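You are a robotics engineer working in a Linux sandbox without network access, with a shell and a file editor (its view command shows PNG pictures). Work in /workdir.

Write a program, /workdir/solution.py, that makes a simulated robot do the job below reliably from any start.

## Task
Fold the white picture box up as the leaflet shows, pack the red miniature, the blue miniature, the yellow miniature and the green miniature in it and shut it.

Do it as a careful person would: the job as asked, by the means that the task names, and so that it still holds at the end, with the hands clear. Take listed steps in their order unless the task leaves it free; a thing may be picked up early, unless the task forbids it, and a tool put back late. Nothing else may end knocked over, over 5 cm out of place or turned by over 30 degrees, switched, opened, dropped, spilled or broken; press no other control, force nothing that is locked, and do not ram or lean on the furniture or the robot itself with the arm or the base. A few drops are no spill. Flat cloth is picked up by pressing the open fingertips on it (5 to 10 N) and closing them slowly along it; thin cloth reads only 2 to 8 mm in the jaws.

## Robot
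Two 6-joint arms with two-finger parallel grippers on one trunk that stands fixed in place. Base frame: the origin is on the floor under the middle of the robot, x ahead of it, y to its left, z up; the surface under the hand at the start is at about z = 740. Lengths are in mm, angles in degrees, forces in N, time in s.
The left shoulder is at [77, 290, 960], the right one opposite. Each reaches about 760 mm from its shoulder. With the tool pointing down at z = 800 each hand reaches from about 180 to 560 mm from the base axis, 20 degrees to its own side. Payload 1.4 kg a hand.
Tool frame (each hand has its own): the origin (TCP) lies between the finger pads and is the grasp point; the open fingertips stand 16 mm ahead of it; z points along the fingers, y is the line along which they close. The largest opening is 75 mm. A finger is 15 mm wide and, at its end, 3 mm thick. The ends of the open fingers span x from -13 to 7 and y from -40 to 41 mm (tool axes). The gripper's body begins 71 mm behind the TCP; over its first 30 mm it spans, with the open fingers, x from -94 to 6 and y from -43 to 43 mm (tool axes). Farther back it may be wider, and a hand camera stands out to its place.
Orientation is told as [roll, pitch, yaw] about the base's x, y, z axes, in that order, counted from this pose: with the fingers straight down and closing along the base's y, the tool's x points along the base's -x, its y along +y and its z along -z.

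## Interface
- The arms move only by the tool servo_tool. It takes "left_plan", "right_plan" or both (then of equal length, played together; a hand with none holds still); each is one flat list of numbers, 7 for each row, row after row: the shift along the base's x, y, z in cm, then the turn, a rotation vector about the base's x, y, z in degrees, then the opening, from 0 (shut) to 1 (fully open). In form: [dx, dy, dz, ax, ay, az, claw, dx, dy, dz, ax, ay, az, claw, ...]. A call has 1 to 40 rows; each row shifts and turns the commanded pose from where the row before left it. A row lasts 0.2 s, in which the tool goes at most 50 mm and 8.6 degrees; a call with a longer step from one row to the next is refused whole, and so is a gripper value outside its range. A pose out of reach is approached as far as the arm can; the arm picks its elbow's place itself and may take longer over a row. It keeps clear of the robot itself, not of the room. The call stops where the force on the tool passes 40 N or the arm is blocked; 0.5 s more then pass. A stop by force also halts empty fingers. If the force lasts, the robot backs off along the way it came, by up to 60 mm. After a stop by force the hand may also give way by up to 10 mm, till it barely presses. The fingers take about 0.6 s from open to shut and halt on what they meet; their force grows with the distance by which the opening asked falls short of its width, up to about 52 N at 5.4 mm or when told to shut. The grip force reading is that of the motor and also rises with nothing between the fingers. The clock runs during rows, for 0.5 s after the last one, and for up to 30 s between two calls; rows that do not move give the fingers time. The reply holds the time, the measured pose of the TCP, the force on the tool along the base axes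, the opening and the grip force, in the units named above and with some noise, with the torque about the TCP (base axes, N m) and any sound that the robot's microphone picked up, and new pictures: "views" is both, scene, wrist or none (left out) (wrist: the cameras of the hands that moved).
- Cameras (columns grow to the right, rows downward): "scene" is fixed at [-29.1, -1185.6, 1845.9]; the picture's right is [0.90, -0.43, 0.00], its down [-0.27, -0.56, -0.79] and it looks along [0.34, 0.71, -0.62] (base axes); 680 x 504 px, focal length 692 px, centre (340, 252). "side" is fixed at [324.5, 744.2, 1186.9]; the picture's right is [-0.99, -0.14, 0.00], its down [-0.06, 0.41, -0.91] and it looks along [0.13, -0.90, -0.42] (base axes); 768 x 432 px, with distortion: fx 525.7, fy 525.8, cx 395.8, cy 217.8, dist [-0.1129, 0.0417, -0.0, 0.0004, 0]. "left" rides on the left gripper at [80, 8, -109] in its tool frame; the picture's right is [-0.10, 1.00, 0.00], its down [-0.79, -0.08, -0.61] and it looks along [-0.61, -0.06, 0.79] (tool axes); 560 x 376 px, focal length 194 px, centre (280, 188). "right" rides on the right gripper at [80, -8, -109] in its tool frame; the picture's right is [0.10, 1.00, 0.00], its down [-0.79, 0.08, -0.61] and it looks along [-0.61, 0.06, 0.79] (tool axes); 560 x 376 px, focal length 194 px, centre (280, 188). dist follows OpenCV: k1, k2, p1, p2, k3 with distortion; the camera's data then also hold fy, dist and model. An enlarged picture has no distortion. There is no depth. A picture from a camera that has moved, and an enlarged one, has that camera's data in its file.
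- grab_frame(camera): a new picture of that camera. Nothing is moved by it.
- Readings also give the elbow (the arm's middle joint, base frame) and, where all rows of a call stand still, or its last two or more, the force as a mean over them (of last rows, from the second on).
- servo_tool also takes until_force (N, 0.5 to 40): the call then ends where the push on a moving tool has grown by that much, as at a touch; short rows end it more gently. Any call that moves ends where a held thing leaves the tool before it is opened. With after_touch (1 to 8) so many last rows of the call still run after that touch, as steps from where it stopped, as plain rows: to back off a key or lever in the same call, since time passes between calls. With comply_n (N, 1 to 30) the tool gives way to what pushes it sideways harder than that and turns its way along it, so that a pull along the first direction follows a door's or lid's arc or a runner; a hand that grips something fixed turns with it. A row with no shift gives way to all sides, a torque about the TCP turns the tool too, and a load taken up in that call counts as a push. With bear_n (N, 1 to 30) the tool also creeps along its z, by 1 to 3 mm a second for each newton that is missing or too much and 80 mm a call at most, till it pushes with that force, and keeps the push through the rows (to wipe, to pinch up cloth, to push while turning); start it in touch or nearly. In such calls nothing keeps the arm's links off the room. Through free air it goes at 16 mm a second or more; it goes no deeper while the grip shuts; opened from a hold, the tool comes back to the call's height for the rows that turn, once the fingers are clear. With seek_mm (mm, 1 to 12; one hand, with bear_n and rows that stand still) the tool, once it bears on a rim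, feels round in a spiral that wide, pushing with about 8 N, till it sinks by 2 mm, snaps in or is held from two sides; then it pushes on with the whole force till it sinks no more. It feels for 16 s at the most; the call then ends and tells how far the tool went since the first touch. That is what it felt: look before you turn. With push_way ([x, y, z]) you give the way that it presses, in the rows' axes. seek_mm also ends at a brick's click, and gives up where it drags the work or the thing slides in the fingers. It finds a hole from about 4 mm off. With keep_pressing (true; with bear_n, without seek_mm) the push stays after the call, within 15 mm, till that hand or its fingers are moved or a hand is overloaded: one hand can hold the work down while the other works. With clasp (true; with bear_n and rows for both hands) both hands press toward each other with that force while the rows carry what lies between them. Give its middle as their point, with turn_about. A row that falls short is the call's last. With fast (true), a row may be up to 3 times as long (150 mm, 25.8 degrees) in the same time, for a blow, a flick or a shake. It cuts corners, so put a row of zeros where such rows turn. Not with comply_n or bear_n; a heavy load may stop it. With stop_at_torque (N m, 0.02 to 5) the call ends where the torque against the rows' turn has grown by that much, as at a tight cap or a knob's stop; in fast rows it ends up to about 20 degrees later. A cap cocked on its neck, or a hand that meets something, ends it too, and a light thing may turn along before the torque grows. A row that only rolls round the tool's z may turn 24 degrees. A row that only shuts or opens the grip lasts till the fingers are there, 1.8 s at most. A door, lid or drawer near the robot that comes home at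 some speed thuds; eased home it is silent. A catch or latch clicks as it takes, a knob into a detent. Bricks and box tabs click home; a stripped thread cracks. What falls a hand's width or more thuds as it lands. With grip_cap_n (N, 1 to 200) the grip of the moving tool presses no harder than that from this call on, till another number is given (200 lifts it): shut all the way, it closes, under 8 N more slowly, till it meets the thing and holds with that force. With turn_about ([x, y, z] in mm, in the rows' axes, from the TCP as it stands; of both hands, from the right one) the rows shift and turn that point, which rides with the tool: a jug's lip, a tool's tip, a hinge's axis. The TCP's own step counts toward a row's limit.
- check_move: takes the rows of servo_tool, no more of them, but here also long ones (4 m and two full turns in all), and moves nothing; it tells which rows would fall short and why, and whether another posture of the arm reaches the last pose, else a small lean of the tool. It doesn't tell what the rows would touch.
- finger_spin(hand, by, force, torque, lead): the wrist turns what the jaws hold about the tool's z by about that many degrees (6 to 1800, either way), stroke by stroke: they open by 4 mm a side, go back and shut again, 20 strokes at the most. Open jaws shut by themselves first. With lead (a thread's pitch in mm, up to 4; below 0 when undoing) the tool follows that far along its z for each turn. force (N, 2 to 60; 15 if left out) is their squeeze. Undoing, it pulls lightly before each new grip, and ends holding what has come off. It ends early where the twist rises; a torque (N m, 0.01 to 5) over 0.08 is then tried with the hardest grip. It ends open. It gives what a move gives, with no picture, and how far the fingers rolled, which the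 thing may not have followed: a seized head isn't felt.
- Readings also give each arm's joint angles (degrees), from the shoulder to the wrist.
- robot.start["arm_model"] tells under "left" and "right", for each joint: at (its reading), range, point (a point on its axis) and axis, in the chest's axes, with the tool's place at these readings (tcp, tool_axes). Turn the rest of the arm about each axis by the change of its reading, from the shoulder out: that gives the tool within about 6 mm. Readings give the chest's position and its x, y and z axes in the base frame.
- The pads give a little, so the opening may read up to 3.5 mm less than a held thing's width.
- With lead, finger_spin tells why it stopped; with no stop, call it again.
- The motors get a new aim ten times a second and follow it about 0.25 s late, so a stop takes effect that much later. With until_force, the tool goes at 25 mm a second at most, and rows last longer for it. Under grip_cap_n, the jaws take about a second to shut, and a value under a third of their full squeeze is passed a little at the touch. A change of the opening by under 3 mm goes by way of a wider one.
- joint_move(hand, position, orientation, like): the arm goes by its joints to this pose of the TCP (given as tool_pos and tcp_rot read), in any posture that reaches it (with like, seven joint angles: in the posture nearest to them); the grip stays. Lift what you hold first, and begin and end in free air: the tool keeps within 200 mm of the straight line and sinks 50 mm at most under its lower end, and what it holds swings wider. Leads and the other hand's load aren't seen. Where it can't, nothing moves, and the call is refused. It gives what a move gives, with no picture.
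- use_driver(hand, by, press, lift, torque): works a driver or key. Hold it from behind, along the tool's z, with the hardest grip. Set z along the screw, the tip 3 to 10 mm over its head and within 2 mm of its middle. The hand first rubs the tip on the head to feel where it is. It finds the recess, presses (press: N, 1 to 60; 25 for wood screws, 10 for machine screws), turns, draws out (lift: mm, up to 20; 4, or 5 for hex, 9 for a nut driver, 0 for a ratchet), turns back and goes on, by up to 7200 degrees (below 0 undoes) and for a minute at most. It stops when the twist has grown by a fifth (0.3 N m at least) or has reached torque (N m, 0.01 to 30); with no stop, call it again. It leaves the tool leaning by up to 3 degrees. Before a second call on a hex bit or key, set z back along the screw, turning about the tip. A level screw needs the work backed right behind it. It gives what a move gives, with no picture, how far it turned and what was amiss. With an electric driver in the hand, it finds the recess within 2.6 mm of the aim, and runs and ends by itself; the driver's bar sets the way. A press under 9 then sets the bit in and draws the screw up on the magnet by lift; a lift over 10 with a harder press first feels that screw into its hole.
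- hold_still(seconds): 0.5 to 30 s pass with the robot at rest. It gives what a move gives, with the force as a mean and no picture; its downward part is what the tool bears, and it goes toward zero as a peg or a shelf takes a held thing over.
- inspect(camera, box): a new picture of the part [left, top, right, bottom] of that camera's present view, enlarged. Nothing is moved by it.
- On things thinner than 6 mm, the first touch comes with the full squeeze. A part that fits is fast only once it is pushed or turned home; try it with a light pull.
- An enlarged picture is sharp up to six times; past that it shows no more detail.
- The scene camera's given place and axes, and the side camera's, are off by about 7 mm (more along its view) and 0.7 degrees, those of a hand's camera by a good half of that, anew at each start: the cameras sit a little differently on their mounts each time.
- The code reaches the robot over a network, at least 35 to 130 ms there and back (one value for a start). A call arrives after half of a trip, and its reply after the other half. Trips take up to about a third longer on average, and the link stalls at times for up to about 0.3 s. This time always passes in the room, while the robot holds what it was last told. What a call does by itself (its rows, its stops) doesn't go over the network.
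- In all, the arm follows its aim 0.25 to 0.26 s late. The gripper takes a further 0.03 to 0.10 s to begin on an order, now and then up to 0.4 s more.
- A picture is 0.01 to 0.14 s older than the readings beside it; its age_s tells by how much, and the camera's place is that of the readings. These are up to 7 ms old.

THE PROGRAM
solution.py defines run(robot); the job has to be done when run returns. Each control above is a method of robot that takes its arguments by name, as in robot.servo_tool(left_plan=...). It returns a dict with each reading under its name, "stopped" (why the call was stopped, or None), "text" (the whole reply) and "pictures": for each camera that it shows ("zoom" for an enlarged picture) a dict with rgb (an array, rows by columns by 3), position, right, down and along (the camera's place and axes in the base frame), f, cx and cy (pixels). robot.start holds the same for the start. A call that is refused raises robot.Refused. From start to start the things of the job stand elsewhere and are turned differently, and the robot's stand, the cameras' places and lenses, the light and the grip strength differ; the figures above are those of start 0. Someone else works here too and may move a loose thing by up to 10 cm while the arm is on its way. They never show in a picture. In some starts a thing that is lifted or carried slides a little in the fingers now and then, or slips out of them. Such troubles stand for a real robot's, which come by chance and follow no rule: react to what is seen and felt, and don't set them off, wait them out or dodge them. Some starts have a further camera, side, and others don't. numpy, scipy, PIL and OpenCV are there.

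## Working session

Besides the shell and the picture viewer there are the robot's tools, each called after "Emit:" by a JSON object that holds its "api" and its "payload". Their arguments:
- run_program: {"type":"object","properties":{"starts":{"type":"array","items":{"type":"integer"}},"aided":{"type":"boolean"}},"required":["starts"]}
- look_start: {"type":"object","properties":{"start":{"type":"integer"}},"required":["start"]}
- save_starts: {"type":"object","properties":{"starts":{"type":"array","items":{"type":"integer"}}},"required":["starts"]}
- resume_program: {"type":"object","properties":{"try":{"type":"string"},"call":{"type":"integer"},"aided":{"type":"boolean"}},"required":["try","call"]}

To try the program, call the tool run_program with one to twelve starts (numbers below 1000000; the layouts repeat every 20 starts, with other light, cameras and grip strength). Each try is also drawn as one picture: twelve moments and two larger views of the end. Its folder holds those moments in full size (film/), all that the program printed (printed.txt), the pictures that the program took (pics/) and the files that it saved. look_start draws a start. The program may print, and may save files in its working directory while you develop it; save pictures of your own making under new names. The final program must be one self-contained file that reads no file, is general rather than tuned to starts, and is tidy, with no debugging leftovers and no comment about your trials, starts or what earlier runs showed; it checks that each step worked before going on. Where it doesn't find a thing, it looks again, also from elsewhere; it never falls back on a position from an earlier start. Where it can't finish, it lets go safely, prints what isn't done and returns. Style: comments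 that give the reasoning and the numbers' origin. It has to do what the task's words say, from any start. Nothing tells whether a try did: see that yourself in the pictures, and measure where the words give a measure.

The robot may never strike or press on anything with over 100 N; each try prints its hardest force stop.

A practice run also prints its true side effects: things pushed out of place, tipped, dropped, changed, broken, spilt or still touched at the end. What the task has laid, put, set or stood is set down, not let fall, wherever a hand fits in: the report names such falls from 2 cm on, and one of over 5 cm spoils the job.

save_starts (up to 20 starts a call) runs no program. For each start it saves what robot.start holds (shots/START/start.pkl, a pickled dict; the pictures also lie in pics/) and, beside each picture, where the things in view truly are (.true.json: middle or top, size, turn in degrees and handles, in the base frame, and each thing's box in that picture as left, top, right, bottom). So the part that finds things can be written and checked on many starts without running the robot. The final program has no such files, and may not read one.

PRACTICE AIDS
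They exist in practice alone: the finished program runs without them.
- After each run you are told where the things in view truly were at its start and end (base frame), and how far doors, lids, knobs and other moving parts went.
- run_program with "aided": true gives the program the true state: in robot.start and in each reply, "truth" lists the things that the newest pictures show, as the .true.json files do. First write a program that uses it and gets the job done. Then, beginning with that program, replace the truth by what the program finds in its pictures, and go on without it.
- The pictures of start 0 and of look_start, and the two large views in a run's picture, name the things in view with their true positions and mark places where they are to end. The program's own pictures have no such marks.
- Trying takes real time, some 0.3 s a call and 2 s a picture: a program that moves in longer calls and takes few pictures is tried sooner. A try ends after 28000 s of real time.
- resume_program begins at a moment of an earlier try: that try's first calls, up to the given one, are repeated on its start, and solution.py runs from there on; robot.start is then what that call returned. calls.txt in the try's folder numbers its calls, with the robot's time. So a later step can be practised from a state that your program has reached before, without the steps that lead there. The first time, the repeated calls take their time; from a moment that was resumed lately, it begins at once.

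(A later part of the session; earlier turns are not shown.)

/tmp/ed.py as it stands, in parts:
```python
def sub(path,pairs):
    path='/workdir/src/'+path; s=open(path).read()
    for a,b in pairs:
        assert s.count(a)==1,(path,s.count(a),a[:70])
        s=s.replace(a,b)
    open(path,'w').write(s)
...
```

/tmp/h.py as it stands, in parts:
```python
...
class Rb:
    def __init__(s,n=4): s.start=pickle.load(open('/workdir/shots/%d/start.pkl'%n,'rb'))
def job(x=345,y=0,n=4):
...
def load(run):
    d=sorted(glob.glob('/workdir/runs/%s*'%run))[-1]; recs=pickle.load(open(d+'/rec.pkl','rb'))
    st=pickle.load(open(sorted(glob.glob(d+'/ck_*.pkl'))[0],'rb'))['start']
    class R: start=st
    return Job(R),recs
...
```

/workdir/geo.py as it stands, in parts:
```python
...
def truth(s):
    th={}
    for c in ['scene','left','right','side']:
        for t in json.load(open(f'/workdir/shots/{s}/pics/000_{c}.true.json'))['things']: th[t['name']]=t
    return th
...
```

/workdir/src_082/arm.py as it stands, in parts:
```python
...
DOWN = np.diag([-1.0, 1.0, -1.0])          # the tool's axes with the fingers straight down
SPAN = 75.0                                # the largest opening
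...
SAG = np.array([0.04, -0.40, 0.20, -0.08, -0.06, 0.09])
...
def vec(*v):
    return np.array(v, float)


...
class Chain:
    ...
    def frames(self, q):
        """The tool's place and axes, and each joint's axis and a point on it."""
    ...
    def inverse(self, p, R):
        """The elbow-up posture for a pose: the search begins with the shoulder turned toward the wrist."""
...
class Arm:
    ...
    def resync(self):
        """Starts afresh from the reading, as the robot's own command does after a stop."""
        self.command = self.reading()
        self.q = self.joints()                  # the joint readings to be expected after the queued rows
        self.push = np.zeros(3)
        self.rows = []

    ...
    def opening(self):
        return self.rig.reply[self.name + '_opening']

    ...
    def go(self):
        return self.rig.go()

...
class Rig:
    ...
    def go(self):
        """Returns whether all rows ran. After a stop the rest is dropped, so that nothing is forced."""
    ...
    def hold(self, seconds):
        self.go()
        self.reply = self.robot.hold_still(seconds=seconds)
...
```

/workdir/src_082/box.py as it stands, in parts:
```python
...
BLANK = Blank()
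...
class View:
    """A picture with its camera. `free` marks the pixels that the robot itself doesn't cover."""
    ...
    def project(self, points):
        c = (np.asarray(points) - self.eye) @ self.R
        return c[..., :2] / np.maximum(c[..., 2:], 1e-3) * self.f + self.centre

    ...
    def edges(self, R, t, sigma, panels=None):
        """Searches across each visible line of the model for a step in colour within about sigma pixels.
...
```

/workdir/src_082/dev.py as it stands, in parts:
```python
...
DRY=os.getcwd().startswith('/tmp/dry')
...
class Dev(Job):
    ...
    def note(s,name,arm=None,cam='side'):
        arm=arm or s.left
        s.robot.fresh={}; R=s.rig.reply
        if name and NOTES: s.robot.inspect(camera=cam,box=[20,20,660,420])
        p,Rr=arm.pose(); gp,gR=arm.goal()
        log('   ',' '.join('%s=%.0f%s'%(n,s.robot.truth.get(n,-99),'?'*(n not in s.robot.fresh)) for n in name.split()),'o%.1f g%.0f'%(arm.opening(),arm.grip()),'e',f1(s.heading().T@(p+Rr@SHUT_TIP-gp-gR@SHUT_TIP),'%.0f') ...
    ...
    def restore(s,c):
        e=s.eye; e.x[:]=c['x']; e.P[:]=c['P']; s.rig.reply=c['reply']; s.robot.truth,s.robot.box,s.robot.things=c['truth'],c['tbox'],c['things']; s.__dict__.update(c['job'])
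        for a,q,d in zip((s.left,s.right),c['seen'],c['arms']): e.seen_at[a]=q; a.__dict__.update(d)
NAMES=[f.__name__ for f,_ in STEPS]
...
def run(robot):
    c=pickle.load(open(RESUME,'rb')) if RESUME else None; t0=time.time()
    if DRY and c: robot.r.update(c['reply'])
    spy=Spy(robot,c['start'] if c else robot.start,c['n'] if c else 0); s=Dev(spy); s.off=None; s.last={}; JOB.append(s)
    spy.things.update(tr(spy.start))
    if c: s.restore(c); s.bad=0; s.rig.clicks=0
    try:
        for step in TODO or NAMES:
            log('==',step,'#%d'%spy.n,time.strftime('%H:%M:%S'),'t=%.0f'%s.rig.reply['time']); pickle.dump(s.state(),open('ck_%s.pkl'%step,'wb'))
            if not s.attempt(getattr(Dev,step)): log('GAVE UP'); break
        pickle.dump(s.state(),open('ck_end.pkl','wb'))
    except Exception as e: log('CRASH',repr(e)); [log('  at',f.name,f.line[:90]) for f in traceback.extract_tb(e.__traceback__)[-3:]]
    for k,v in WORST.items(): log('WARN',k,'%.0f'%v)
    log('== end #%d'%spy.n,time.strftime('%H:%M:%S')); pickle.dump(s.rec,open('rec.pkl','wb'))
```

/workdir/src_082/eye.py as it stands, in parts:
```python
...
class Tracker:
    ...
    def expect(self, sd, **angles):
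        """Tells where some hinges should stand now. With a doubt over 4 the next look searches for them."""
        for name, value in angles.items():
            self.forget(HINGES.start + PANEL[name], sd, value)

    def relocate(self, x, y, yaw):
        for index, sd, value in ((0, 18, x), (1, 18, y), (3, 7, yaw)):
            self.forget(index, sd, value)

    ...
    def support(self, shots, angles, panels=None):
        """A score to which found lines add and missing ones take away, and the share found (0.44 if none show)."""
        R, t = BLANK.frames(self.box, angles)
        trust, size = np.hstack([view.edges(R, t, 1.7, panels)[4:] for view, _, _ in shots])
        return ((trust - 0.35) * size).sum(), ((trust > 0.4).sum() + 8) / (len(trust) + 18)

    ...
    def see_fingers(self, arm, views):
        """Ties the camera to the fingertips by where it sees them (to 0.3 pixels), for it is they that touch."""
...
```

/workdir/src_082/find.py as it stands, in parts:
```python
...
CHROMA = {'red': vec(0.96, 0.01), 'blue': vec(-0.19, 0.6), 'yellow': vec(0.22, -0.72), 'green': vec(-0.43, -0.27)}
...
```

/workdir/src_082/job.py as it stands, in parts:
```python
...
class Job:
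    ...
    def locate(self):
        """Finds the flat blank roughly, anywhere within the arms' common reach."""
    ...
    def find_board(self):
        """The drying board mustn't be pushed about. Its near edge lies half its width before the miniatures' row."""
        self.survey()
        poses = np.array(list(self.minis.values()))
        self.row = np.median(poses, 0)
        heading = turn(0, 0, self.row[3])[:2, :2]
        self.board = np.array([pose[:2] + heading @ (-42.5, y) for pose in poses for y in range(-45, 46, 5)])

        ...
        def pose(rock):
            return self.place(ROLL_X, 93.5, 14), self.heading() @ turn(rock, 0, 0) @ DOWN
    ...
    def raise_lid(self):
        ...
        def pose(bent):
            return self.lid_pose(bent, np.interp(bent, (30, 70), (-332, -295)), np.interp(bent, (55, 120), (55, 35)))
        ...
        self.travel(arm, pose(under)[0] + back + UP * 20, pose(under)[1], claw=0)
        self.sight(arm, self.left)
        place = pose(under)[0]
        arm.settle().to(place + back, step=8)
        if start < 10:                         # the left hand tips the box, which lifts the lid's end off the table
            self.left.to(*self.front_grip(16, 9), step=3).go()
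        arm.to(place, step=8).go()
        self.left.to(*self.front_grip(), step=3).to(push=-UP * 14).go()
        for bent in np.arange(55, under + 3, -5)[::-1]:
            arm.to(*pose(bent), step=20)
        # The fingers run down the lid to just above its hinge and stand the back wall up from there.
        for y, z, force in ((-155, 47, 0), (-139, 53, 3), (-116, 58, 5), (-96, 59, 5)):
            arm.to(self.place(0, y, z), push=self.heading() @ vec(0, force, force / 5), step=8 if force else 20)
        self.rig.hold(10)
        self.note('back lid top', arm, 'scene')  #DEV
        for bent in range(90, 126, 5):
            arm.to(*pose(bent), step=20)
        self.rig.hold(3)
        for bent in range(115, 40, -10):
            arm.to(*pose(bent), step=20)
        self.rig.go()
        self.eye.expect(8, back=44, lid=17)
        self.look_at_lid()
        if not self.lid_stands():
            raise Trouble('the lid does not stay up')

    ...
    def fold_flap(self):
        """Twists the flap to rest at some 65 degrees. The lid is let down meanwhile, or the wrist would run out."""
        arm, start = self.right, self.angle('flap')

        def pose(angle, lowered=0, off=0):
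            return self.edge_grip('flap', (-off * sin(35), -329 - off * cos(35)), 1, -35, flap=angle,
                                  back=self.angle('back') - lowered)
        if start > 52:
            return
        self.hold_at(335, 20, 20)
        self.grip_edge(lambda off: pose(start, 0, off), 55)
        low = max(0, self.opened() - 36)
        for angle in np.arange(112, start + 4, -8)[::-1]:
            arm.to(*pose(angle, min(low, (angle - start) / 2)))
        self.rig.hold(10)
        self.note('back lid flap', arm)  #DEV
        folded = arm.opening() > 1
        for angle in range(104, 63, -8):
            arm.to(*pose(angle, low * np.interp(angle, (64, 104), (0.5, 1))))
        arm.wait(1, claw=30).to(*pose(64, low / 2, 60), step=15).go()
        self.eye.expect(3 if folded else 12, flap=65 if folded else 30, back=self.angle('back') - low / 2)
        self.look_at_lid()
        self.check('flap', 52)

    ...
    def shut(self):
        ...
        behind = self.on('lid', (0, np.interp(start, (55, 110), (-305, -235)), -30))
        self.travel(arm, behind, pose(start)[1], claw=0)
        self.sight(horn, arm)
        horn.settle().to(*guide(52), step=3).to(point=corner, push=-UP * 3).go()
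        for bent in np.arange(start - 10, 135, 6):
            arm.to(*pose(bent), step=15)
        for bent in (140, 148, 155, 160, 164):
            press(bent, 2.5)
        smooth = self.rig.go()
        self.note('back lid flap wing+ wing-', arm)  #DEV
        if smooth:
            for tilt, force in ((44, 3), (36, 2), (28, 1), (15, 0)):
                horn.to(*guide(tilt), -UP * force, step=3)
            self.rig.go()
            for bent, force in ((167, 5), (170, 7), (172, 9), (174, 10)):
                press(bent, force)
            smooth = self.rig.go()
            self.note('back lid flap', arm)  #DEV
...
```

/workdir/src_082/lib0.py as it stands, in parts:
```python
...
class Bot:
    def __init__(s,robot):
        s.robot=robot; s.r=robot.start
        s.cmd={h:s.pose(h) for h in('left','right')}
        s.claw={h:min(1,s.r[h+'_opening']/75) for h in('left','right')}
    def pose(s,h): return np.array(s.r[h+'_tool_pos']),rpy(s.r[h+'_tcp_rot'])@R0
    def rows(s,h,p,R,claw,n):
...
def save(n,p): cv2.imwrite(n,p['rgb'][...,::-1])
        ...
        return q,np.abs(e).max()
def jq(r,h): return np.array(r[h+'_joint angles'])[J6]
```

```bash
cd /workdir && sed -n '1,106p;147,300p' src/eye.py; sed -n '/^def blank_panels/,/^class Blank/p' src/box.py; cat runs/083_start160/pics/442_left.json | tr -d '\n ' | cut -c1-500
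```

```text
# ---------------------------------------------------------------------------------------------------------------------
# Tracking the box and the arms' errors
# ---------------------------------------------------------------------------------------------------------------------

# The end of an open finger as its own camera sees it (tool axes); the third point is the corner that it works with.
FINGER_OUTLINE = vec((-18, 37.5, 0), (-6, 37.5, 15), (6, 37.5, 14), (6, 40, 13), (6, 42, -2))
GOOD, POOR = 0.72, 0.5                     # the share of the model's lines that a sure fit and a lost one find
LOCAL = vec(0.12, 0.2, 0.25, 0.25, 0.25, 0.2)     # the part of each joint's error that holds only near one posture
HINGES = slice(4, 4 + len(PANEL))          # where the hinge angles lie in the tracker's state


def hand_parts(opening):
    """Convex solids (tool axes) that cover each finger's end and root and the gripper's body."""
    parts = []
    y = opening / 2
    for side in (1, -1):
        parts.append(vec((6, y, 16), (-6, y, 16), (6, y + 3, 16), (-6, y + 3, 16), (6, y + 9, -15), (-30, y + 9, -15),
                         (6, y, -15), (-30, y, -15)) * vec(1, side, 1))
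        parts.append(vec((6, y + 9, -15), (-30, y + 9, -15), (6, y, -15), (-30, y, -15), (6, y + 30, -60),
                         (-95, y + 30, -62), (6, y, -62), (-95, y, -62)) * vec(1, side, 1))
    wide = max(45, y + 32)
    parts.append(np.array([(x, y, z) for x in (8, -95) for y in (wide, -wide) for z in (-58, -100)], float))
    return parts


def tube(a, b, radius):
    return np.array([end + radius * d for end in (a, b) for d in np.vstack([np.eye(3), -np.eye(3)]) * 1.3])


def dark_shift(views, outline):
    """The shift in pixels that best lays an outline on something dark that stays put in all these views."""
    spots, outs = [], []
    for a, b in zip(outline, outline[1:]):
        n = int(np.linalg.norm(b - a)) + 1
        spots += [a + (b - a) * (i + 0.5) / n for i in range(n)]
        outs += [vec((b - a)[1], (a - b)[0]) / np.linalg.norm(b - a)] * n
    shifts = np.stack(np.meshgrid(*[np.arange(-12, 12.1, 0.2)] * 2), -1).reshape(-1, 2)
    score = 0
    for view in views:
        outside, inside = (view.sample(view.smooth[..., 1], shifts[:, None] + spots + way * np.array(outs))
                           for way in (1, -1))
        score += np.sqrt(np.maximum(outside - inside, 0)).sum(1)
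    return shifts[np.argmax(score)]


class Tracker:
    """A Kalman filter over the box and the hands' true places, fed with the card's lines in the hands' pictures.

    The state x holds the box's x, y, z and yaw, its hinge angles, and for each arm 30 numbers: for each joint an
    offset, a sine and a cosine part and a local part of its reading's error, then the camera's shift and turn on
    its mount. The first doubts are those that the robot's description gives. A shot is (view, arm, joint readings).
    """

    def __init__(self, rig):
        hand = [1.2, 1.2, 1.2, 2.5, 2.5, 2.5] + [0.3] * 12 + [*LOCAL] + [4.0] * 3 + [0.4] * 3
        self.P = np.diag(vec(18, 18, 3, 7, *[0.2] * len(PANEL), *hand, *hand) ** 2)
        self.x = np.zeros(len(self.P))
        self.box, self.angles = self.x[:4], self.x[HINGES]
        self.first, self.seen_at, self.mount = {}, {}, {}
        for k, arm in enumerate((rig.left, rig.right)):
            self.first[arm] = HINGES.stop + len(hand) * k
            self.seen_at[arm] = arm.q
            p, R = arm.reading()
            view = View(rig.reply['pictures'][arm.name])
            self.mount[arm] = R.T @ (view.eye - p), R.T @ view.R
            arm.error = lambda q, arm=arm: self.basis(arm, q) @ self.x[self.first[arm]:self.first[arm] + 24]

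    def frames(self):
        return BLANK.frames(self.box, self.angles)

    def doubts(self):
        return np.sqrt(np.diag(self.P)[HINGES])

    def forget(self, index, sd, value):
        self.P[index, :] = self.P[:, index] = 0
        self.P[index, index] = sd ** 2
        self.x[index] = value

    def expect(self, sd, **angles):
        """Tells where some hinges should stand now. With a doubt over 4 the next look searches for them."""
        for name, value in angles.items():
            self.forget(HINGES.start + PANEL[name], sd, value)

    def relocate(self, x, y, yaw):
        for index, sd, value in ((0, 18, x), (1, 18, y), (3, 7, yaw)):
            self.forget(index, sd, value)

    def loosen(self, mm, degrees):
        """Allows for the box having slid, and for its creases having crept."""
        self.P[[0, 1, 3], [0, 1, 3]] += vec(mm, mm, degrees) ** 2
        hinges = HINGES.start + np.flatnonzero(self.doubts() < 2)
        self.P[hinges, hinges] += 0.7 ** 2

    def kinship(self, arm, q):
        """How much of the local error carries over from the posture of the arm's last picture."""
        return np.exp(-np.linalg.norm(q - self.seen_at[arm]) / 40)

    def basis(self, arm, q):
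        a = np.radians(2 * q)
        return np.hstack([np.eye(6), np.diag(np.sin(a)), np.diag(np.cos(a)), np.eye(6) * self.kinship(arm, q)])

    def camera_in_tool(self, arm):
        off = self.x[self.first[arm] + 24:self.first[arm] + 30]
        return self.mount[arm][0] + off[:3], turn(off[3:]) @ self.mount[arm][1]

    def equations(self, shot, R, t, sigma, panels):
        """For each sample of a shot: how the state moves it across its line, its miss and its weight."""
        view = shot[0]
        camera = self.aim(*shot)
        keep, points, slope, miss, trust, size = view.edges(R, t, sigma, panels)
        J = -np.c_[slope, np.radians(np.cross(points - view.eye, slope))] @ camera
        J[:, :3] = slope
        J[:, 3] = np.radians(np.cross(points - t[0], slope)[:, 2])
        axes, pivots = np.einsum('kij,kj->ki', R, BLANK.axis), np.einsum('kij,kj->ki', R, BLANK.pivot) + t
        lever = np.cross(points[:, None] - pivots, slope[:, None])
        J[:, HINGES] = np.radians((lever * axes).sum(2)) * BLANK.moves[BLANK.owner[keep]]
        return J, miss, trust * size

    def anneal(self, shots, before, prior, widest, panels=None):
        """Gauss-Newton steps with an ever narrower search for edges. Returns the state's new covariance."""
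        for sigma in [s for s in (14, 10, 7, 5, 3.5, 2.5, 1.7, 1.2, 0.8) if s <= widest for _ in range(2)]:
            R, t = self.frames()
            J, miss, trust = (np.concatenate(v) for v in zip(*[self.equations(s, R, t, sigma, panels) for s in shots]))
            weighted = J.T * trust / (1.5 * sigma) ** 2
            H = weighted @ J + prior
            self.x += np.linalg.solve(H, weighted @ miss - prior @ (self.x - before))
        for shot in shots:
            self.aim(*shot)
        return np.linalg.inv(H)

    def support(self, shots, angles, panels=None):
        """A score to which found lines add and missing ones take away, and the share found (0.44 if none show)."""
        R, t = BLANK.frames(self.box, angles)
        trust, size = np.hstack([view.edges(R, t, 1.7, panels)[4:] for view, _, _ in shots])
        return ((trust - 0.35) * size).sum(), ((trust > 0.4).sum() + 8) / (len(trust) + 18)

    def scan(self, shots, unsure, widely):
        """Tries out the angles of the unsure hinges, from the base outward, in steps of 2.5 mm at the panel's end.

        The search spans three times the doubt. Done widely it spans all, but a far angle needs strong support.
        """
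        beam = [(0.0, self.angles.copy())]
        for i, doubt in zip(np.flatnonzero(unsure), self.doubts()[unsure]):
            later = unsure & BLANK.moves[:, i] & (np.arange(len(unsure)) > i)
            panels = BLANK.moves[:, i] & ~BLANK.moves[:, later].any(1)
            out = np.cross(UP, BLANK.axis[i])[:2]
            reach = np.abs((BLANK.spot[panels[BLANK.owner]] - BLANK.pivot[i, :2]) @ out).max()
            span = 120 if widely and doubt > 9 else 3 * doubt
            offs = np.arange(-span, span, np.degrees(2.5 / max(reach, 20)))
            tries = []
            for score, angles in beam:
                for off in offs[np.abs(angles[i] + offs - 45) < 80]:      # no crease rests outside -35 to 125
                    bent = angles.copy()
                    bent[i] += off
                    support = self.support(shots, bent, panels)[0]
                    if abs(off) <= 3 * doubt or support > 10:
                        tries.append((score + support - min((off / doubt) ** 2, 6), bent))
            beam = sorted(tries, key=lambda entry: -entry[0])[:8 if later.any() else 1] or beam
        self.angles[:] = beam[0][1]

    def fit(self, shots):
        """Fits the sure panels first, from several guesses if need be, and then the unsure hinges.

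        Returns the support, the share of lines found, the state and its covariance.
        """
        before, prior = self.x.copy(), np.linalg.inv(self.P)
        unsure = self.doubts() > 4
        loose = BLANK.moves[:, unsure].any(1)
        strays = before + np.random.default_rng(0).normal(size=(6, len(before))) @ np.linalg.cholesky(self.P).T
        fits = []
        for guess, widest in [(before, 7), (before, 14), *((x, 7) for x in strays)]:
            self.x[:] = guess
            P = self.anneal(shots, before, prior, widest, ~loose)
            score, share = self.support(shots, self.angles, ~loose)
            fits.append((score - (self.x - before) @ prior @ (self.x - before) / 2, share, self.x.copy(), P))
            _, share, x, P = max(fits, key=lambda fit: fit[0])
            if len(fits) > 1 and share > GOOD:
                break
        self.x[:] = x
        hinges = np.flatnonzero(unsure)
        for widely in (False, True)[:int(unsure.any()) + int(self.doubts().max() > 9)]:
            self.x[:] = x
            self.scan(shots, unsure, widely)
            centre = np.where(np.isin(np.arange(len(x)), HINGES.start + hinges), self.x, before)
            P = self.anneal(shots, centre, prior, 2.5)
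            if min(self.support(shots, self.angles, BLANK.moves[:, i])[1] for i in hinges) > POOR + 0.1:
                break
        return *self.support(shots, self.angles), self.x.copy(), P

    def see_fingers(self, arm, views):
        """Ties the camera to the fingertips by where it sees them (to 0.3 pixels), for it is they that touch."""
        view = copy.copy(views[0])
        k = self.first[arm] + 24
        for side in (1, -1):
            outline = FINGER_OUTLINE * vec(1, side, 1)
            view.eye, view.R = self.camera_in_tool(arm)
            apex, guess = outline[2], view.project(outline[2])
            miss = dark_shift(views, view.project(outline)[::side])
            slope = np.array([view.project(apex + d) - guess for d in np.eye(3)]).T
            J = np.zeros((2, len(self.x)))
            J[:, k:k + 6] = -np.c_[slope, np.radians(np.cross(apex - view.eye, slope))]
            gain = self.P @ J.T @ np.linalg.inv(J @ self.P @ J.T + 0.3 ** 2 * np.eye(2))
            self.x += gain @ miss
            self.P -= gain @ J @ self.P
def blank_panels():
    """Each panel's name, parent, a point of its hinge, the way it runs out from there, and its outline when flat.

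    The sizes are measured on pictures of the flat blank. '+' is far from the robot and '-' near. The front wall is
    double: 'front' outside, the narrow 'top', and 'inner' with the two tabs. The ears at the back are called heels.
    """
    panels = [('base', None, (0, 0), (0, 1), mirrored([(91.5, -96.5), (91.5, 96.5)])),
              ('front', 'base', (0, 96.5), (0, 1), mirrored([(92.5, 96.5), (92.5, 135.7)])),
              ('top', 'front', (0, 135.7), (0, 1), mirrored([(88.3, 135.7), (88.3, 142.6)])),
              ('inner', 'top', (0, 142.6), (0, 1),
               mirrored([(88.3, 142.6), (85.5, 179), (67.5, 179), (65.5, 182), (34.5, 182), (32.5, 179)])),
              ('back', 'base', (0, -96.5), (0, -1), mirrored([(91.5, -135.5), (91.5, -96.5)])),
              ('lid', 'back', (0, -135.5), (0, -1), mirrored([(87.5, -318.4), (87.5, -135.5)])),
              ('flap', 'lid', (0, -318.4), (0, -1), mirrored([(70.5, -351), (82, -318.4)]))]
    for side, mark in ((1, '+'), (-1, '-')):
        panels += [
            ('side' + mark, 'base', (side * 91.5, 0), (side, 0),
             flipped([(91.5, -93.5), (130.5, -93.5), (130.5, 93.5), (91.5, 93.5)], side)),
            ('ear' + mark, 'side' + mark, (0, 93.5), (0, 1),
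             flipped([(94.5, 93.5), (128.5, 93.5), (128.5, 123.5), (118.5, 143.5), (94.5, 143.5)], side)),
            ('heel' + mark, 'side' + mark, (0, -93.5), (0, -1),
             flipped([(94.5, -93.5), (128.5, -93.5), (128.5, -120), (118.5, -140), (94.5, -140)], side)),
            ('wing' + mark, 'lid', (side * 87.5, 0), (side, 0),
             flipped([(87.5, -142), (95, -144.2), (103, -150.8), (111, -161.5), (118, -176), (118, -302),
                      (87.5, -313)], side))]
    return panels


class Blank:
{"position":[286.2,135.2,1077.1],"right":[0.06,0.9971,0.0469],"down":[0.6655,-0.0749,0.7427],"along":[0.744,-0.0134,-0.6681],"f":193.7,"cx":280.0,"cy":188.0,"age_s":0.036}
```

```bash
cd /workdir && cat > /tmp/rp.py <<'E'
exec(open('/tmp/h.py').read())
import json
from PIL import Image
class Replay:
    def __init__(s,run,n):
        s.d=glob.glob('/workdir/runs/%s_start%d'%(run,n))[0]+'/pics/'; s.start=pickle.load(open('/workdir/shots/%d/start.pkl'%n,'rb'))
        s.files=sorted(os.path.basename(f)[:-4] for f in glob.glob(s.d+'*.png') if f.endswith(('left.png','right.png')))[2:]
        j=s.j=Job(s); j.looked=lambda *a:None; j.rig.reply=dict(s.start); j.locate(); s.next={}
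    def pic(s,f):
        p=json.load(open(s.d+f+'.json')); p['rgb']=np.array(Image.open(s.d+f+'.png').convert('RGB')); return p
    def grab_frame(s,camera): return {'pictures':{camera:s.next[camera]}}
    def look(s,*fs,opening=75):
        j=s.j; arms=[]
        for f in fs:
            name=f.split('_')[1]; a=getattr(j,name); p=s.next[name]=s.pic(f); v=View(p); e,Rm=j.eye.mount[a]
            R=v.R@Rm.T; pos=v.eye-R@e; q=a.chain.inverse(pos,R); r=j.rig.reply
            r[name+'_tool_pos']=pos; r[name+'_tcp_rot']=Rotation.from_matrix(R@DOWN).as_euler('xyz',degrees=True); r[name+'_joint angles']=np.insert(q,2,0); r[name+'_opening']=opening
            a.resync(); arms.append(a)
        vs=j.look(*arms); s.share=j.eye.support(j.shots,j.eye.angles)[1]; return vs
    def calibrate(s):
        P=[s.look(*s.files[2*k:2*k+2]) for k in range(3)]
        for k,a in enumerate(s.j.arms): s.j.eye.see_fingers(a,[p[k] for p in P])
        s.look(*s.files[6:8])
    def show(s,tag=''):
        j=s.j; print(tag,'%.2f'%s.share,j.box[[0,1,3]],' '.join('%s=%.0f'%kv for kv in zip(BLANK.names[1:],j.eye.angles[1:])))
    def draw(s,n):
        out=[]
        for v,_,_ in s.j.shots:
            im=cv2.resize(v.rgb,None,fx=2,fy=2,interpolation=cv2.INTER_CUBIC); keep,P,sl,miss,w,_=v.edges(*s.j.eye.frames(),1)
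            for u,ww in zip(v.project(P),w): cv2.circle(im,tuple(int(x) for x in np.round(u*2+.5)),1,(255,0,0) if ww<.4 else (0,0,255),-1)
            out.append(im)
        Image.fromarray(np.hstack(out)).save('/tmp/%s.png'%n)
    def boxed(s,x,y,**k):
        e=s.j.eye; e.relocate(x,y,0); s.j.rig.clicks=2
        e.expect(1,front=90,top=88,inner=91,**{'ear+':90,'ear-':90}); e.expect(2,**{'side+':89,'side-':89,'wing+':87,'wing-':87}); e.expect(3,back=31,lid=13,flap=65); e.expect(8,**{'heel+':88,'heel-':90})
E
cat > /tmp/t3.py <<'E'
exec(open('/tmp/rp.py').read())
r=Replay('083',160); r.calibrate(); r.show()
r.boxed(465,10); r.look('442_left','443_right'); r.show('442'); r.draw('p1')
r.j.eye.relocate(375,10,0); r.look('449_left','450_right',opening=7); r.show('449')
r.look('455_left','456_right',opening=34); r.show('455'); r.draw('p2')
r=Replay('083',164); r.calibrate(); r.show()
r.boxed(420,0); r.look('427_left','428_right'); r.show('427'); r.draw('p3')
r.j.eye.relocate(375,0,0); r.look('434_left','435_right',opening=7); r.show('434')
r.look('440_left','441_right',opening=34); r.show('440'); r.draw('p4')
E
python3 /tmp/t3.py; python3 - <<'E'
from PIL import Image
ims=[Image.open('/tmp/p%d.png'%k) for k in (1,3)]
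o=Image.new('RGB',(1400,880))
for k,im in enumerate(ims):
    o.paste(im.crop((0,0,700,440)),(0,440*k)); o.paste(im.crop((1120+300,0,1120+1000,440)),(700,440*k))
o.save('/tmp/a.png')
E
```

```text
 0.98 [414.6  59.    5.6] front=-0 top=1 inner=0 back=-1 lid=1 flap=-1 side+=-0 ear+=1 heel+=1 wing+=0 side-=-0 ear-=0 heel-=0 wing-=0
442 0.83 [469.1  19.8  -0.1] front=89 top=88 inner=91 back=20 lid=24 flap=69 side+=87 ear+=90 heel+=85 wing+=90 side-=94 ear-=90 heel-=89 wing-=88
449 0.77 [379.8  21.9   0.4] front=89 top=88 inner=90 back=19 lid=25 flap=67 side+=86 ear+=90 heel+=85 wing+=91 side-=96 ear-=90 heel-=90 wing-=88
455 0.90 [383.2  21.6  -0.4] front=88 top=90 inner=90 back=18 lid=27 flap=68 side+=86 ear+=90 heel+=86 wing+=90 side-=96 ear-=89 heel-=89 wing-=88
 0.98 [325.2   8.7  -8.5] front=0 top=0 inner=0 back=0 lid=0 flap=-0 side+=0 ear+=1 heel+=0 wing+=0 side-=0 ear-=-1 heel-=-0 wing-=0
427 0.78 [419.3   8.5  -0.7] front=89 top=88 inner=91 back=21 lid=22 flap=73 side+=85 ear+=90 heel+=84 wing+=90 side-=82 ear-=90 heel-=118 wing-=88Traceback (most recent call last):
  File "/tmp/t3.py", line 8, in <module>
    r.j.eye.relocate(375,0,0); r.look('434_left','435_right',opening=7); r.show('434')
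                               ~~~~~~^^^^^^^^^^^^^^^^^^^^^^^^^^^^^^^^^^
  File "<string>", line 19, in look
  File "<string>", line 1176, in look
  File "<string>", line 1150, in view
  File "<string>", line 11, in grab_frame
KeyError: 'scene'
```

View /tmp/a.png

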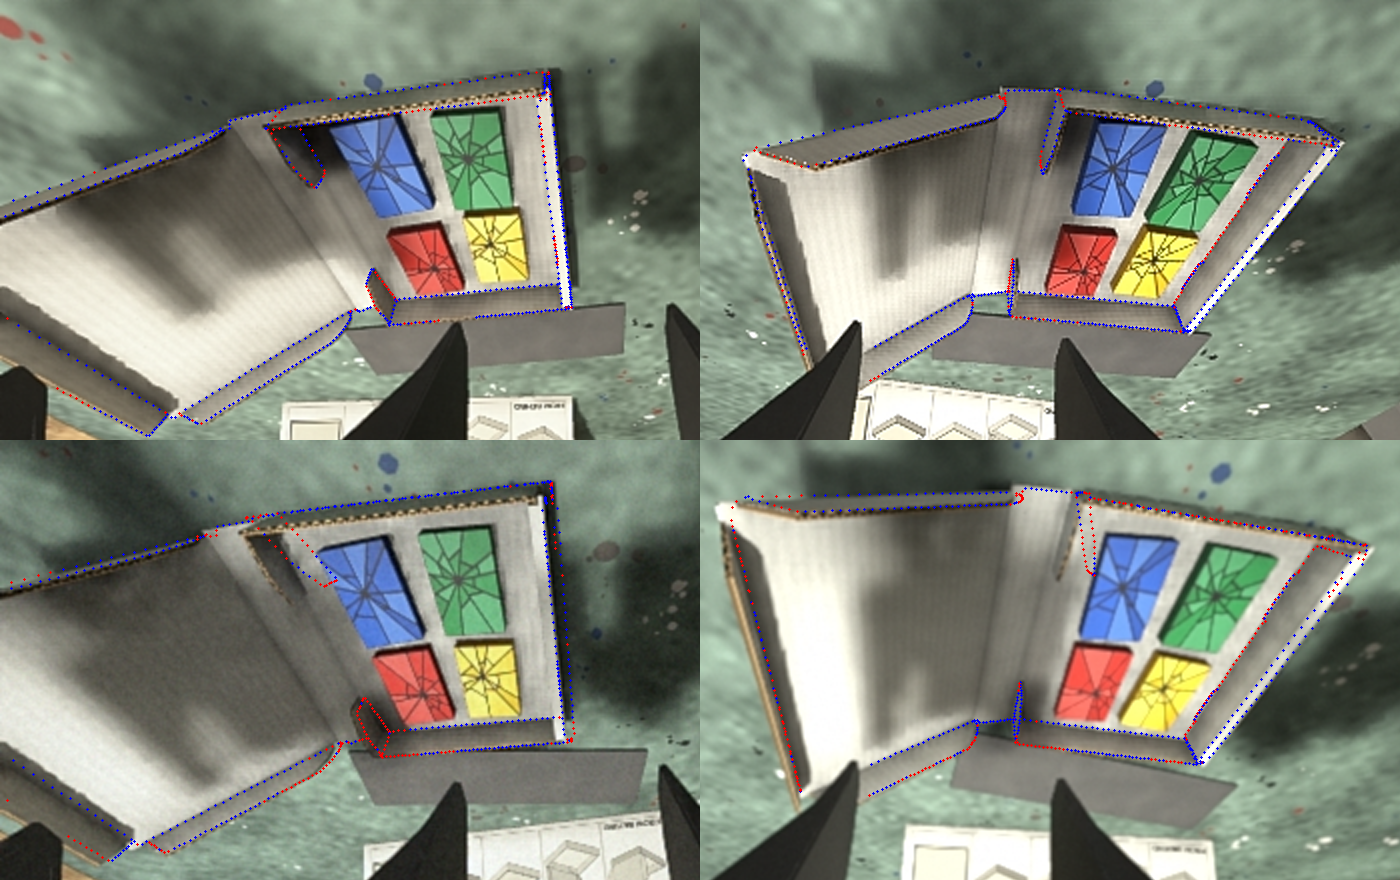

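```bash
cd /workdir && cat > /tmp/pm.py <<'E'
import sys,glob,os
d=glob.glob('/workdir/runs/%s_start%s'%tuple(sys.argv[1:3]))[0]
pics=sorted(os.path.basename(f)[:-4] for f in glob.glob(d+'/pics/*.png') if not os.path.basename(f).startswith('000'))
calls=[l.split() for l in open(d+'/calls.txt')]; g=[c for c in calls if c[3]=='grab_frame']
lo,hi=map(int,sys.argv[3:5])
print(len(pics),len(g),' '.join('%s#%s'%(p[:5],c[0]) for p,c in zip(pics,g) if lo<=int(p[:3])<=hi))
print('holds',' '.join('#%s(%.0f)'%(c[0],float(c[1])-float(b[1])) for b,c in zip(calls,calls[1:]) if c[3]=='hold_still'))
E
python3 /tmp/pm.py 083 160 240 365; python3 /tmp/pm.py 083 164 230 350; python3 /tmp/pm.py 083 165 230 345
```

```text
88 88 242_r#205 250_r#212 252_r#214 260_r#221 264_l#225 272_l#232 273_r#233 278_r#238 323_l#280 328_l#285 332_l#288 333_r#289 335_r#291 336_l#292 347_r#302 348_l#303 350_l#305 351_r#306 353_r#308 360_r#314 361_l#315 363_r#317
holds #51(6) #83(6) #104(6) #118(16) #139(11) #159(6) #173(16) #187(11) #196(11) #210(10) #219(11) #228(12) #297(10) #299(4) #311(16) #321(16) #333(11)
96 96 233_r#197 235_r#199 243_r#206 247_l#210 255_l#217 256_r#218 261_r#223 307_l#266 313_l#271 316_l#274 317_r#275 319_r#277 320_l#278 331_r#288 332_l#289 334_l#291 335_r#292 337_r#294 344_r#300 345_l#301 347_r#303 348_s#304
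holds #73(6) #90(6) #104(16) #125(10) #144(6) #158(16) #172(10) #181(11) #195(11) #204(11) #213(13) #283(10) #285(4) #297(16) #308(16) #320(11)
87 87 230_r#194 232_r#196 240_r#203 244_l#207 252_l#214 253_r#215 259_r#221 299_l#258 304_l#263 307_r#266 308_l#267 320_r#277 321_l#278 323_l#280 324_r#281 326_r#283 334_r#290 335_l#291 337_r#293 345_r#300
holds #67(6) #88(6) #102(16) #123(10) #141(6) #155(16) #169(11) #178(10) #192(11) #201(11) #210(13) #272(11) #274(4) #287(16) #297(16) #309(10)
```

```bash
cd /workdir && A=runs/083_start160/pics; B=runs/083_start164/pics; C=runs/083_start165/pics; python3 - <<E
from PIL import Image
rows=[['$A/333_right','$A/332_left','$A/347_right','$A/348_left'],['$B/317_right','$B/316_left','$B/331_right','$B/332_left'],['$C/307_right','$C/308_left','$C/320_right','$C/321_left']]
o=Image.new('RGB',(1680,846))
for i,r in enumerate(rows):
    for k,f in enumerate(r): o.paste(Image.open(f+'.png').resize((420,282),Image.LANCZOS),(420*k,282*i))
o.save('/tmp/a.png')
E
```

```text
(no output)
```

View /tmp/a.png

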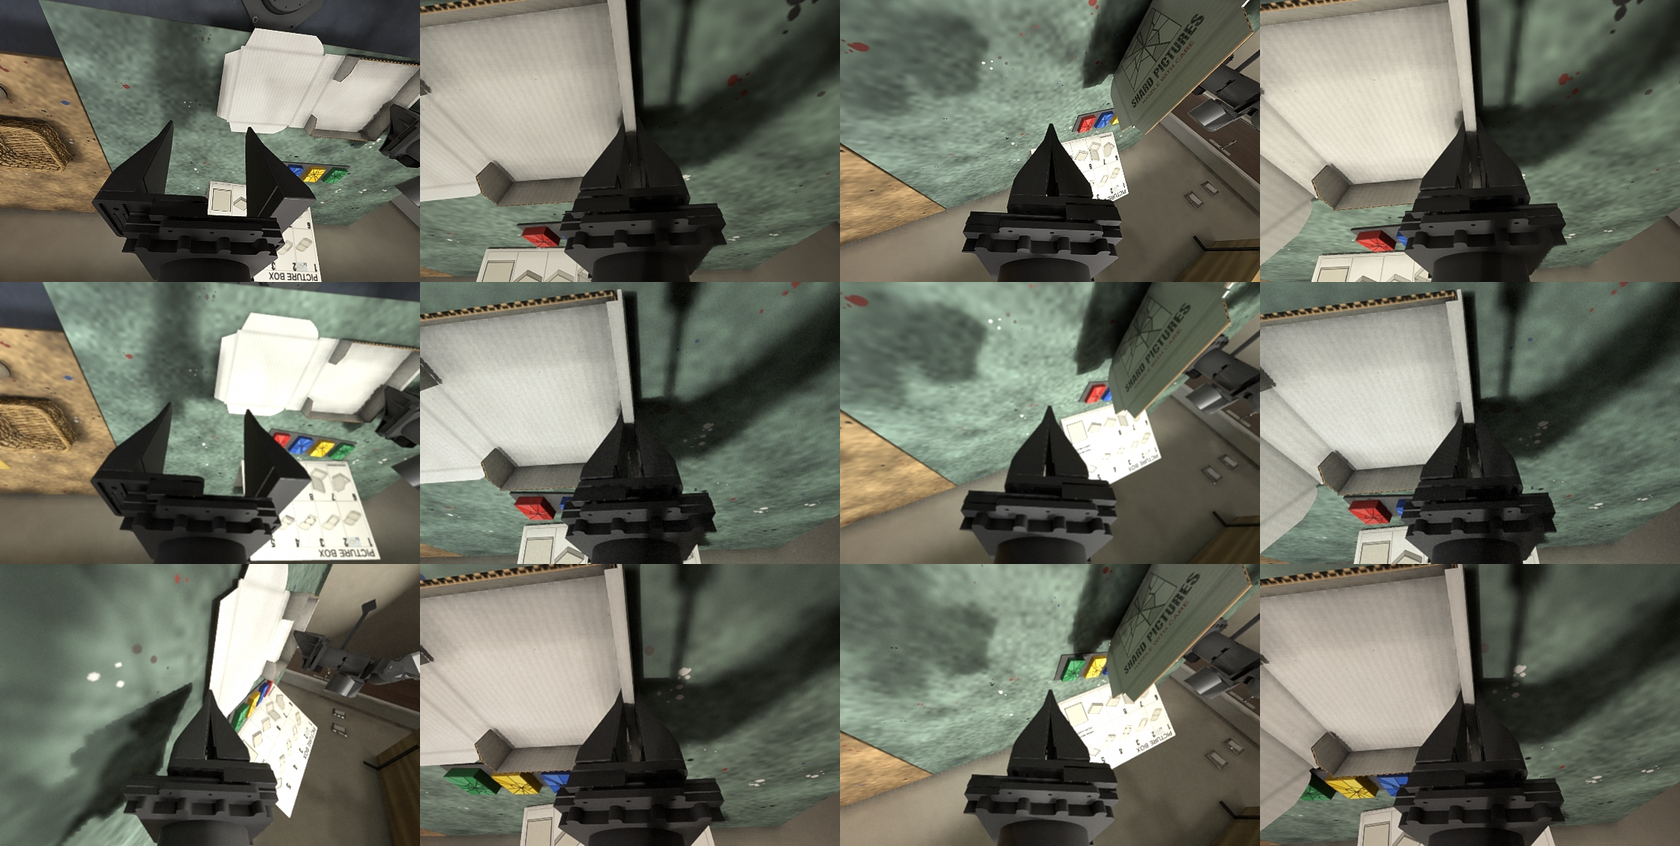

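```bash
cd /workdir && cat > /tmp/mkck.py <<'E'
exec(open('/tmp/rp.py').read())
sys.path.insert(0,'/workdir'); import geo
run,n,call,name=sys.argv[1],int(sys.argv[2]),int(sys.argv[3]),sys.argv[4]
r=Replay(run,n); r.calibrate(); j=r.j; e=j.eye
T=geo.truth(n); minis={c:vec(*T[c+' miniature']['centre'][:2],746,T[c+' miniature']['yaw']%180-90) for c in CHROMA}
j.minis=minis; j.survey=lambda:None; j.find_board()
e.relocate(366,0,0); e.expect(1,front=90,top=88,inner=91,**{'ear+':90,'ear-':90}); e.expect(2,**{'side+':89,'side-':89,'heel+':88,'heel-':90}); j.rig.clicks=2
r.look(sys.argv[5],opening=0); r.show()
c=dict(start=r.start,n=call,truth={},tbox=vec(*j.box[:3],j.box[3],0),things={},reply=None,x=e.x,P=e.P,seen=[e.seen_at[a] for a in j.arms],arms=[{},{}],job=dict(tints=j.tints,outset=0,board=j.board,row=j.row,minis=minis,packed={}))
pickle.dump(c,open(glob.glob('/workdir/runs/%s_start%d'%(run,n))[0]+'/ck_%s.pkl'%name,'wb'))
E
python3 /tmp/mkck.py 083 164 268 raise_lid 307_left; python3 /tmp/mkck.py 083 160 282 raise_lid 323_left; sed -n '264,272p' runs/083_start164/calls.txt | tr '\n' ';';  sed -n '278,286p' runs/083_start160/calls.txt | tr '\n' ';'
cat > /tmp/e.py <<'E'
exec(open('/tmp/ed.py').read())
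sub('dev.py',[("""    if DRY and c: robot.r.update(c['reply'])
""","""    fresh=c and c['reply'] is None
    if fresh: c['reply']={k:v for k,v in robot.start.items() if k!='pictures'}
    if DRY and c: robot.r.update(c['reply'])
"""),
("""    if c: s.restore(c); s.bad=0; s.rig.clicks=0
""","""    if c: s.restore(c); s.bad=0; s.rig.clicks=2*(NAMES.index((TODO or NAMES)[0])>6)
    if fresh:
        for a in s.arms: a.resync(); a.claw=min(SPAN,a.opening()); a.command=a.chain.pose(a.q+SAG)
""")])
ALL="'back lid side+ side- heel+ heel- ear+ ear-'"
sub('job.py',[("self.note('back lid top', arm, 'scene')  #DEV","self.note(%s, arm)  #DEV"%ALL),
("""        for bent in np.arange(55, under + 3, -5)[::-1]:
""","""        self.note(%s, arm)  #DEV
        for bent in np.arange(55, under + 3, -5)[::-1]:
"""%ALL),
("""        self.rig.hold(3)
        for bent in range(115""","""        self.rig.hold(3)
        self.note(%s, arm)  #DEV
        for bent in range(115"""%ALL),
("""        smooth = self.rig.go()
        self.note('back lid flap wing+ wing-', arm)  #DEV""","""        smooth = self.rig.go()
        self.note('back lid flap wing+ wing- side+ side- heel+ heel-', arm)  #DEV"""),
("self.note('back lid flap', arm)  #DEV\n        horn","self.note('back lid flap wing+ wing- side+ side- heel+ heel-', arm)  #DEV\n        horn")])
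E
python3 /tmp/e.py; ./mk 164 083 raise_lid | head -5
```

```text
 0.84 [375.3  -6.6  -0. ] front=88 top=88 inner=91 back=0 lid=0 flap=-0 side+=89 ear+=90 heel+=88 wing+=0 side-=88 ear-=90 heel-=90 wing-=0
 0.89 [391.4  -0.8  -0.9] front=88 top=88 inner=91 back=-1 lid=1 flap=-1 side+=88 ear+=90 heel+=88 wing+=0 side-=88 ear-=90 heel-=90 wing-=0
264 531.6 s servo_tool;265 535.6 s servo_tool;266 535.6 s grab_frame;267 540.7 s servo_tool;268 543.3 s servo_tool;269 544.1 s servo_tool;270 548.2 s servo_tool;271 548.2 s grab_frame;272 551.8 s servo_tool;278 550.2 s servo_tool;279 554.2 s servo_tool;280 554.2 s grab_frame;281 559.3 s servo_tool;282 561.8 s servo_tool;283 562.6 s servo_tool;284 566.6 s servo_tool;285 566.6 s grab_frame;286 570.1 s servo_tool;resume try 083_start164 call 268
dry ok
     o47.0 g0 e (-7 -6 -10) F (0 0 0)
  PICK right 30 (585 -31)
     o47.0 g0 e (-10 -8 -9) F (0 0 0)
```

Emit:
{"api": "resume_program", "payload": {"try": "083_start164", "call": 268, "aided": true}}

```text
start 164: the program ran to its end; ended at 877 s after 152 calls; force stops 0; side effects: none; picture: runs/085_start164/film.png
truly, at the start (base frame, mm): white picture box middle [328.0, 4.0, 741.0], turned 170.0 degrees; red miniature middle [573.0, -113.0, 754.0], turned 85.0 degrees; white picture box inside top [327.0, 3.0, 743.0], turned 170.0 degrees; blue miniature middle [585.0, -31.0, 754.0], turned 80.0 degrees; yellow miniature middle [596.0, 50.0, 754.0], turned 83.0 degrees; green miniature middle [607.0, 131.0, 754.0], turned 79.0 degrees; white picture box front wall middle [347.0, 119.0, 741.0], turned to -0.0 degrees (shut 90.0, open 0.0); white picture box wall top middle [351.0, 142.0, 741.0], turned to 0.0 degrees (shut 90.0, open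 0.0); white picture box inner wall middle [355.0, 164.0, 741.0], turned to 0.0 degrees (shut 90.0, open 0.0); white picture box right front ear middle [238.0, 139.0, 741.0], turned to 0.0 degrees (shut 90.0, open 0.0); white picture box right back ear middle [199.0, -91.0, 741.0], turned to 0.0 degrees (shut 90.0, open 0.0); white picture box back wall middle [308.0, -110.0, 741.0], turned to -0.0 degrees (shut 90.0, open 0.0); white picture box right side middle [218.0, 23.0, 741.0], turned to 0.0 degrees (shut 90.0, open 0.0); white picture box left front ear middle [457.0, 101.0, 741.0], turned to 0.0 degrees (shut 90.0, open 0.0); white picture box right lid wing middle [188.0, -205.0, 741.0], turned to 0.0 degrees (shut 90.0, open 0.0); white picture box lid middle [289.0, -220.0, 741.0], turned to 0.0 degrees (shut 90.0, open 0.0)
truly, at the end (base frame, mm): white picture box middle [378.0, -13.0, 741.0], turned 178.0 degrees; red miniature middle [416.0, -47.0, 751.0], turned 90.0 degrees; white picture box inside top [378.0, -15.0, 743.0], turned 178.0 degrees; blue miniature middle [337.0, -43.0, 751.0], turned 91.0 degrees; yellow miniature middle [418.0, 20.0, 751.0], turned 86.0 degrees; green miniature middle [341.0, 25.0, 751.0], turned 87.0 degrees; white picture box lid flap middle [381.0, 85.0, 792.0], turned to -8.7 degrees (shut 90.0, open 0.0); white picture box wall top middle [381.0, 80.0, 781.0], turned to 87.1 degrees (shut 90.0, open 0.0); white picture box inner wall middle [381.0, 76.0, 762.0], turned to 91.8 degrees (shut 90.0, open 0.0); white picture box front wall middle [381.0, 83.0, 761.0], turned to 89.2 degrees (shut 90.0, open 0.0); white picture box lid middle [378.0, -21.0, 785.0], turned to 90.7 degrees (shut 90.0, open 0.0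); white picture box back wall middle [375.0, -111.0, 761.0], turned to 86.5 degrees (shut 90.0, open 0.0); white picture box right front ear middle [314.0, 82.0, 760.0], turned to 89.5 degrees (shut 90.0, open 0.0); white picture box left front ear middle [448.0, 78.0, 760.0], turned to 89.5 degrees (shut 90.0, open 0.0); white picture box left back ear middle [444.0, -109.0, 760.0], turned to 89.4 degrees (shut 90.0, open 0.0); white picture box right lid wing middle [291.0, -15.0, 770.0], turned to 88.4 degrees (shut 90.0, open 0.0)
truly, parts that move: white picture box front wall turns from 90 (shut) to 0 (open) degrees: -0 at the start, -0.1 to 90.8 on the way, 89.2 at the end; white picture box wall top turns from 90 (shut) to 0 (open) degrees: 0 at the start, -0.5 to 96.9 on the way, 87.1 at the end; white picture box inner wall turns from 90 (shut) to 0 (open) degrees: 0 at the start, 0 to 110.3 on the way, 91.8 at the end; white picture box right front ear turns from 90 (shut) to 0 (open) degrees: 0 at the start, -2.8 to 149.2 on the way, 89.5 at the end; white picture box right back ear turns from 90 (shut) to 0 (open) degrees: 0 at the start, -3 to 153.7 on the way, 89.4 at the end; white picture box back wall turns from 90 (shut) to 0 (open) degrees: -0 at the start, -1.2 to 86.7 on the way, 86.5 at the end; white picture box right side turns from 90 (shut) to 0 (open) degrees: 0 at the start, 0 to 136.4 on the way, 91.9 at the end; white picture box left front ear turns from 90 (shut) to 0 (open) degrees: 0 at the start, -12.8 to 148.4 on the way, 89.5 at the end
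```

```bash
cd /workdir; ./lg 164 | grep -v -E "PICK|in box|in hand|o49|^ [rbyg][(-]" | cut -c1-170
```

```text
== raise_lid #268 14:41:49 t=543
v000 #271 l 0.80 (377 -3 0) off(-5 8 1) top=90 inner=89 front=89 ear+=90 ear-=90 side+=89 side-=89 heel+=88 heel-=91 
 back=-0? lid=4 side+=89 side-=89 heel+=88? heel-=91? ear+=90 ear-=90 o0.0 g42 e (-5 3 -1) F (1 -2 -2)
 back=64 lid=59 side+=89? side-=89? heel+=88 heel-=91 ear+=90 ear-=90 o0.0 g42 e (-6 9 11) F (3 -3 -1)
 back=64? lid=60 side+=89 side-=89 heel+=88? heel-=91? ear+=90 ear-=90 o0.0 g43 e (-5 -0 1) F (-4 -3 -1)
== fold_near_wing #292 14:43:50 t=596
v008 #295 lr 0.81 (345 63 -20) back=31 
v009 #297 r 0.73 (346 66 -20) lid=27 
 back=31? lid=25 flap=-12 wing-=149 o2.2 g55 e (-2 0 -1) F (1 1 0)
== fold_far_wing #306 14:45:51 t=645
v012 #309 r 0.69/0.71/0.75 (344 65 -20) 
 back=31? lid=24 flap=-14 wing+=150 o2.2 g55 e (-3 -1 -1) F (3 2 -0)
== fold_flap #318 14:47:38 t=687
v016 #322 lr 0.67/0.72/0.45 (336 20 20) off(-2 8 3) 
v017 #324 r 0.76 (336 22 19) wing-=86 
 back=30? lid=27 flap=111 o2.0 g55 e (-2 -2 1) F (0 -1 4)
v019 #332 rl 0.77 (335 21 20) flap=65 
== pack #332 14:49:21 t=725
v021 #335 lr 0.79 (419 -4 0) ERR flap-6
v023 #340 lr 0.82 (419 -5 -0) wing+=90 back=19 
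 o48.8 g54 e (-1 1 1) F (-1 -2 6)
 o48.8 g54 e (-0 1 2) F (-2 0 7)
v033 #393 lr 0.79 (418 1 -0) off(-3 17 2) ERR flap+5
v034 #396 l 0.84 (419 -5 -0) off(-2 11 2) ERR flap+5
v036 #400 lr 0.73 (377 -1 1) inner=92 
v038 #405 lr 0.90 (377 -2 0) ERR flap+6
 back=72 lid=64 flap=65 wing+=87 wing-=86 side+=89? side-=89? heel+=88? heel-=91? o0.0 g42 e (4 -13 49) F (-5 -17 22)
 back=72? lid=62 flap=65 wing+=92 wing-=92 side+=89? side-=92 heel+=88? heel-=91? o0.0 g42 e (6 7 55) F (-2 -11 30)
 back=87 lid=94 flap=-48 wing+=89 wing-=88 o0.0 g43 e (3 -7 -4) F (-2 -1 16)
v040 #420 lr 0.75 (380 3 0) off(2 16 2) flap=-9 lid=91 back=86 ERR flap+94 lid+7 back-8
== end #420 14:54:43
```

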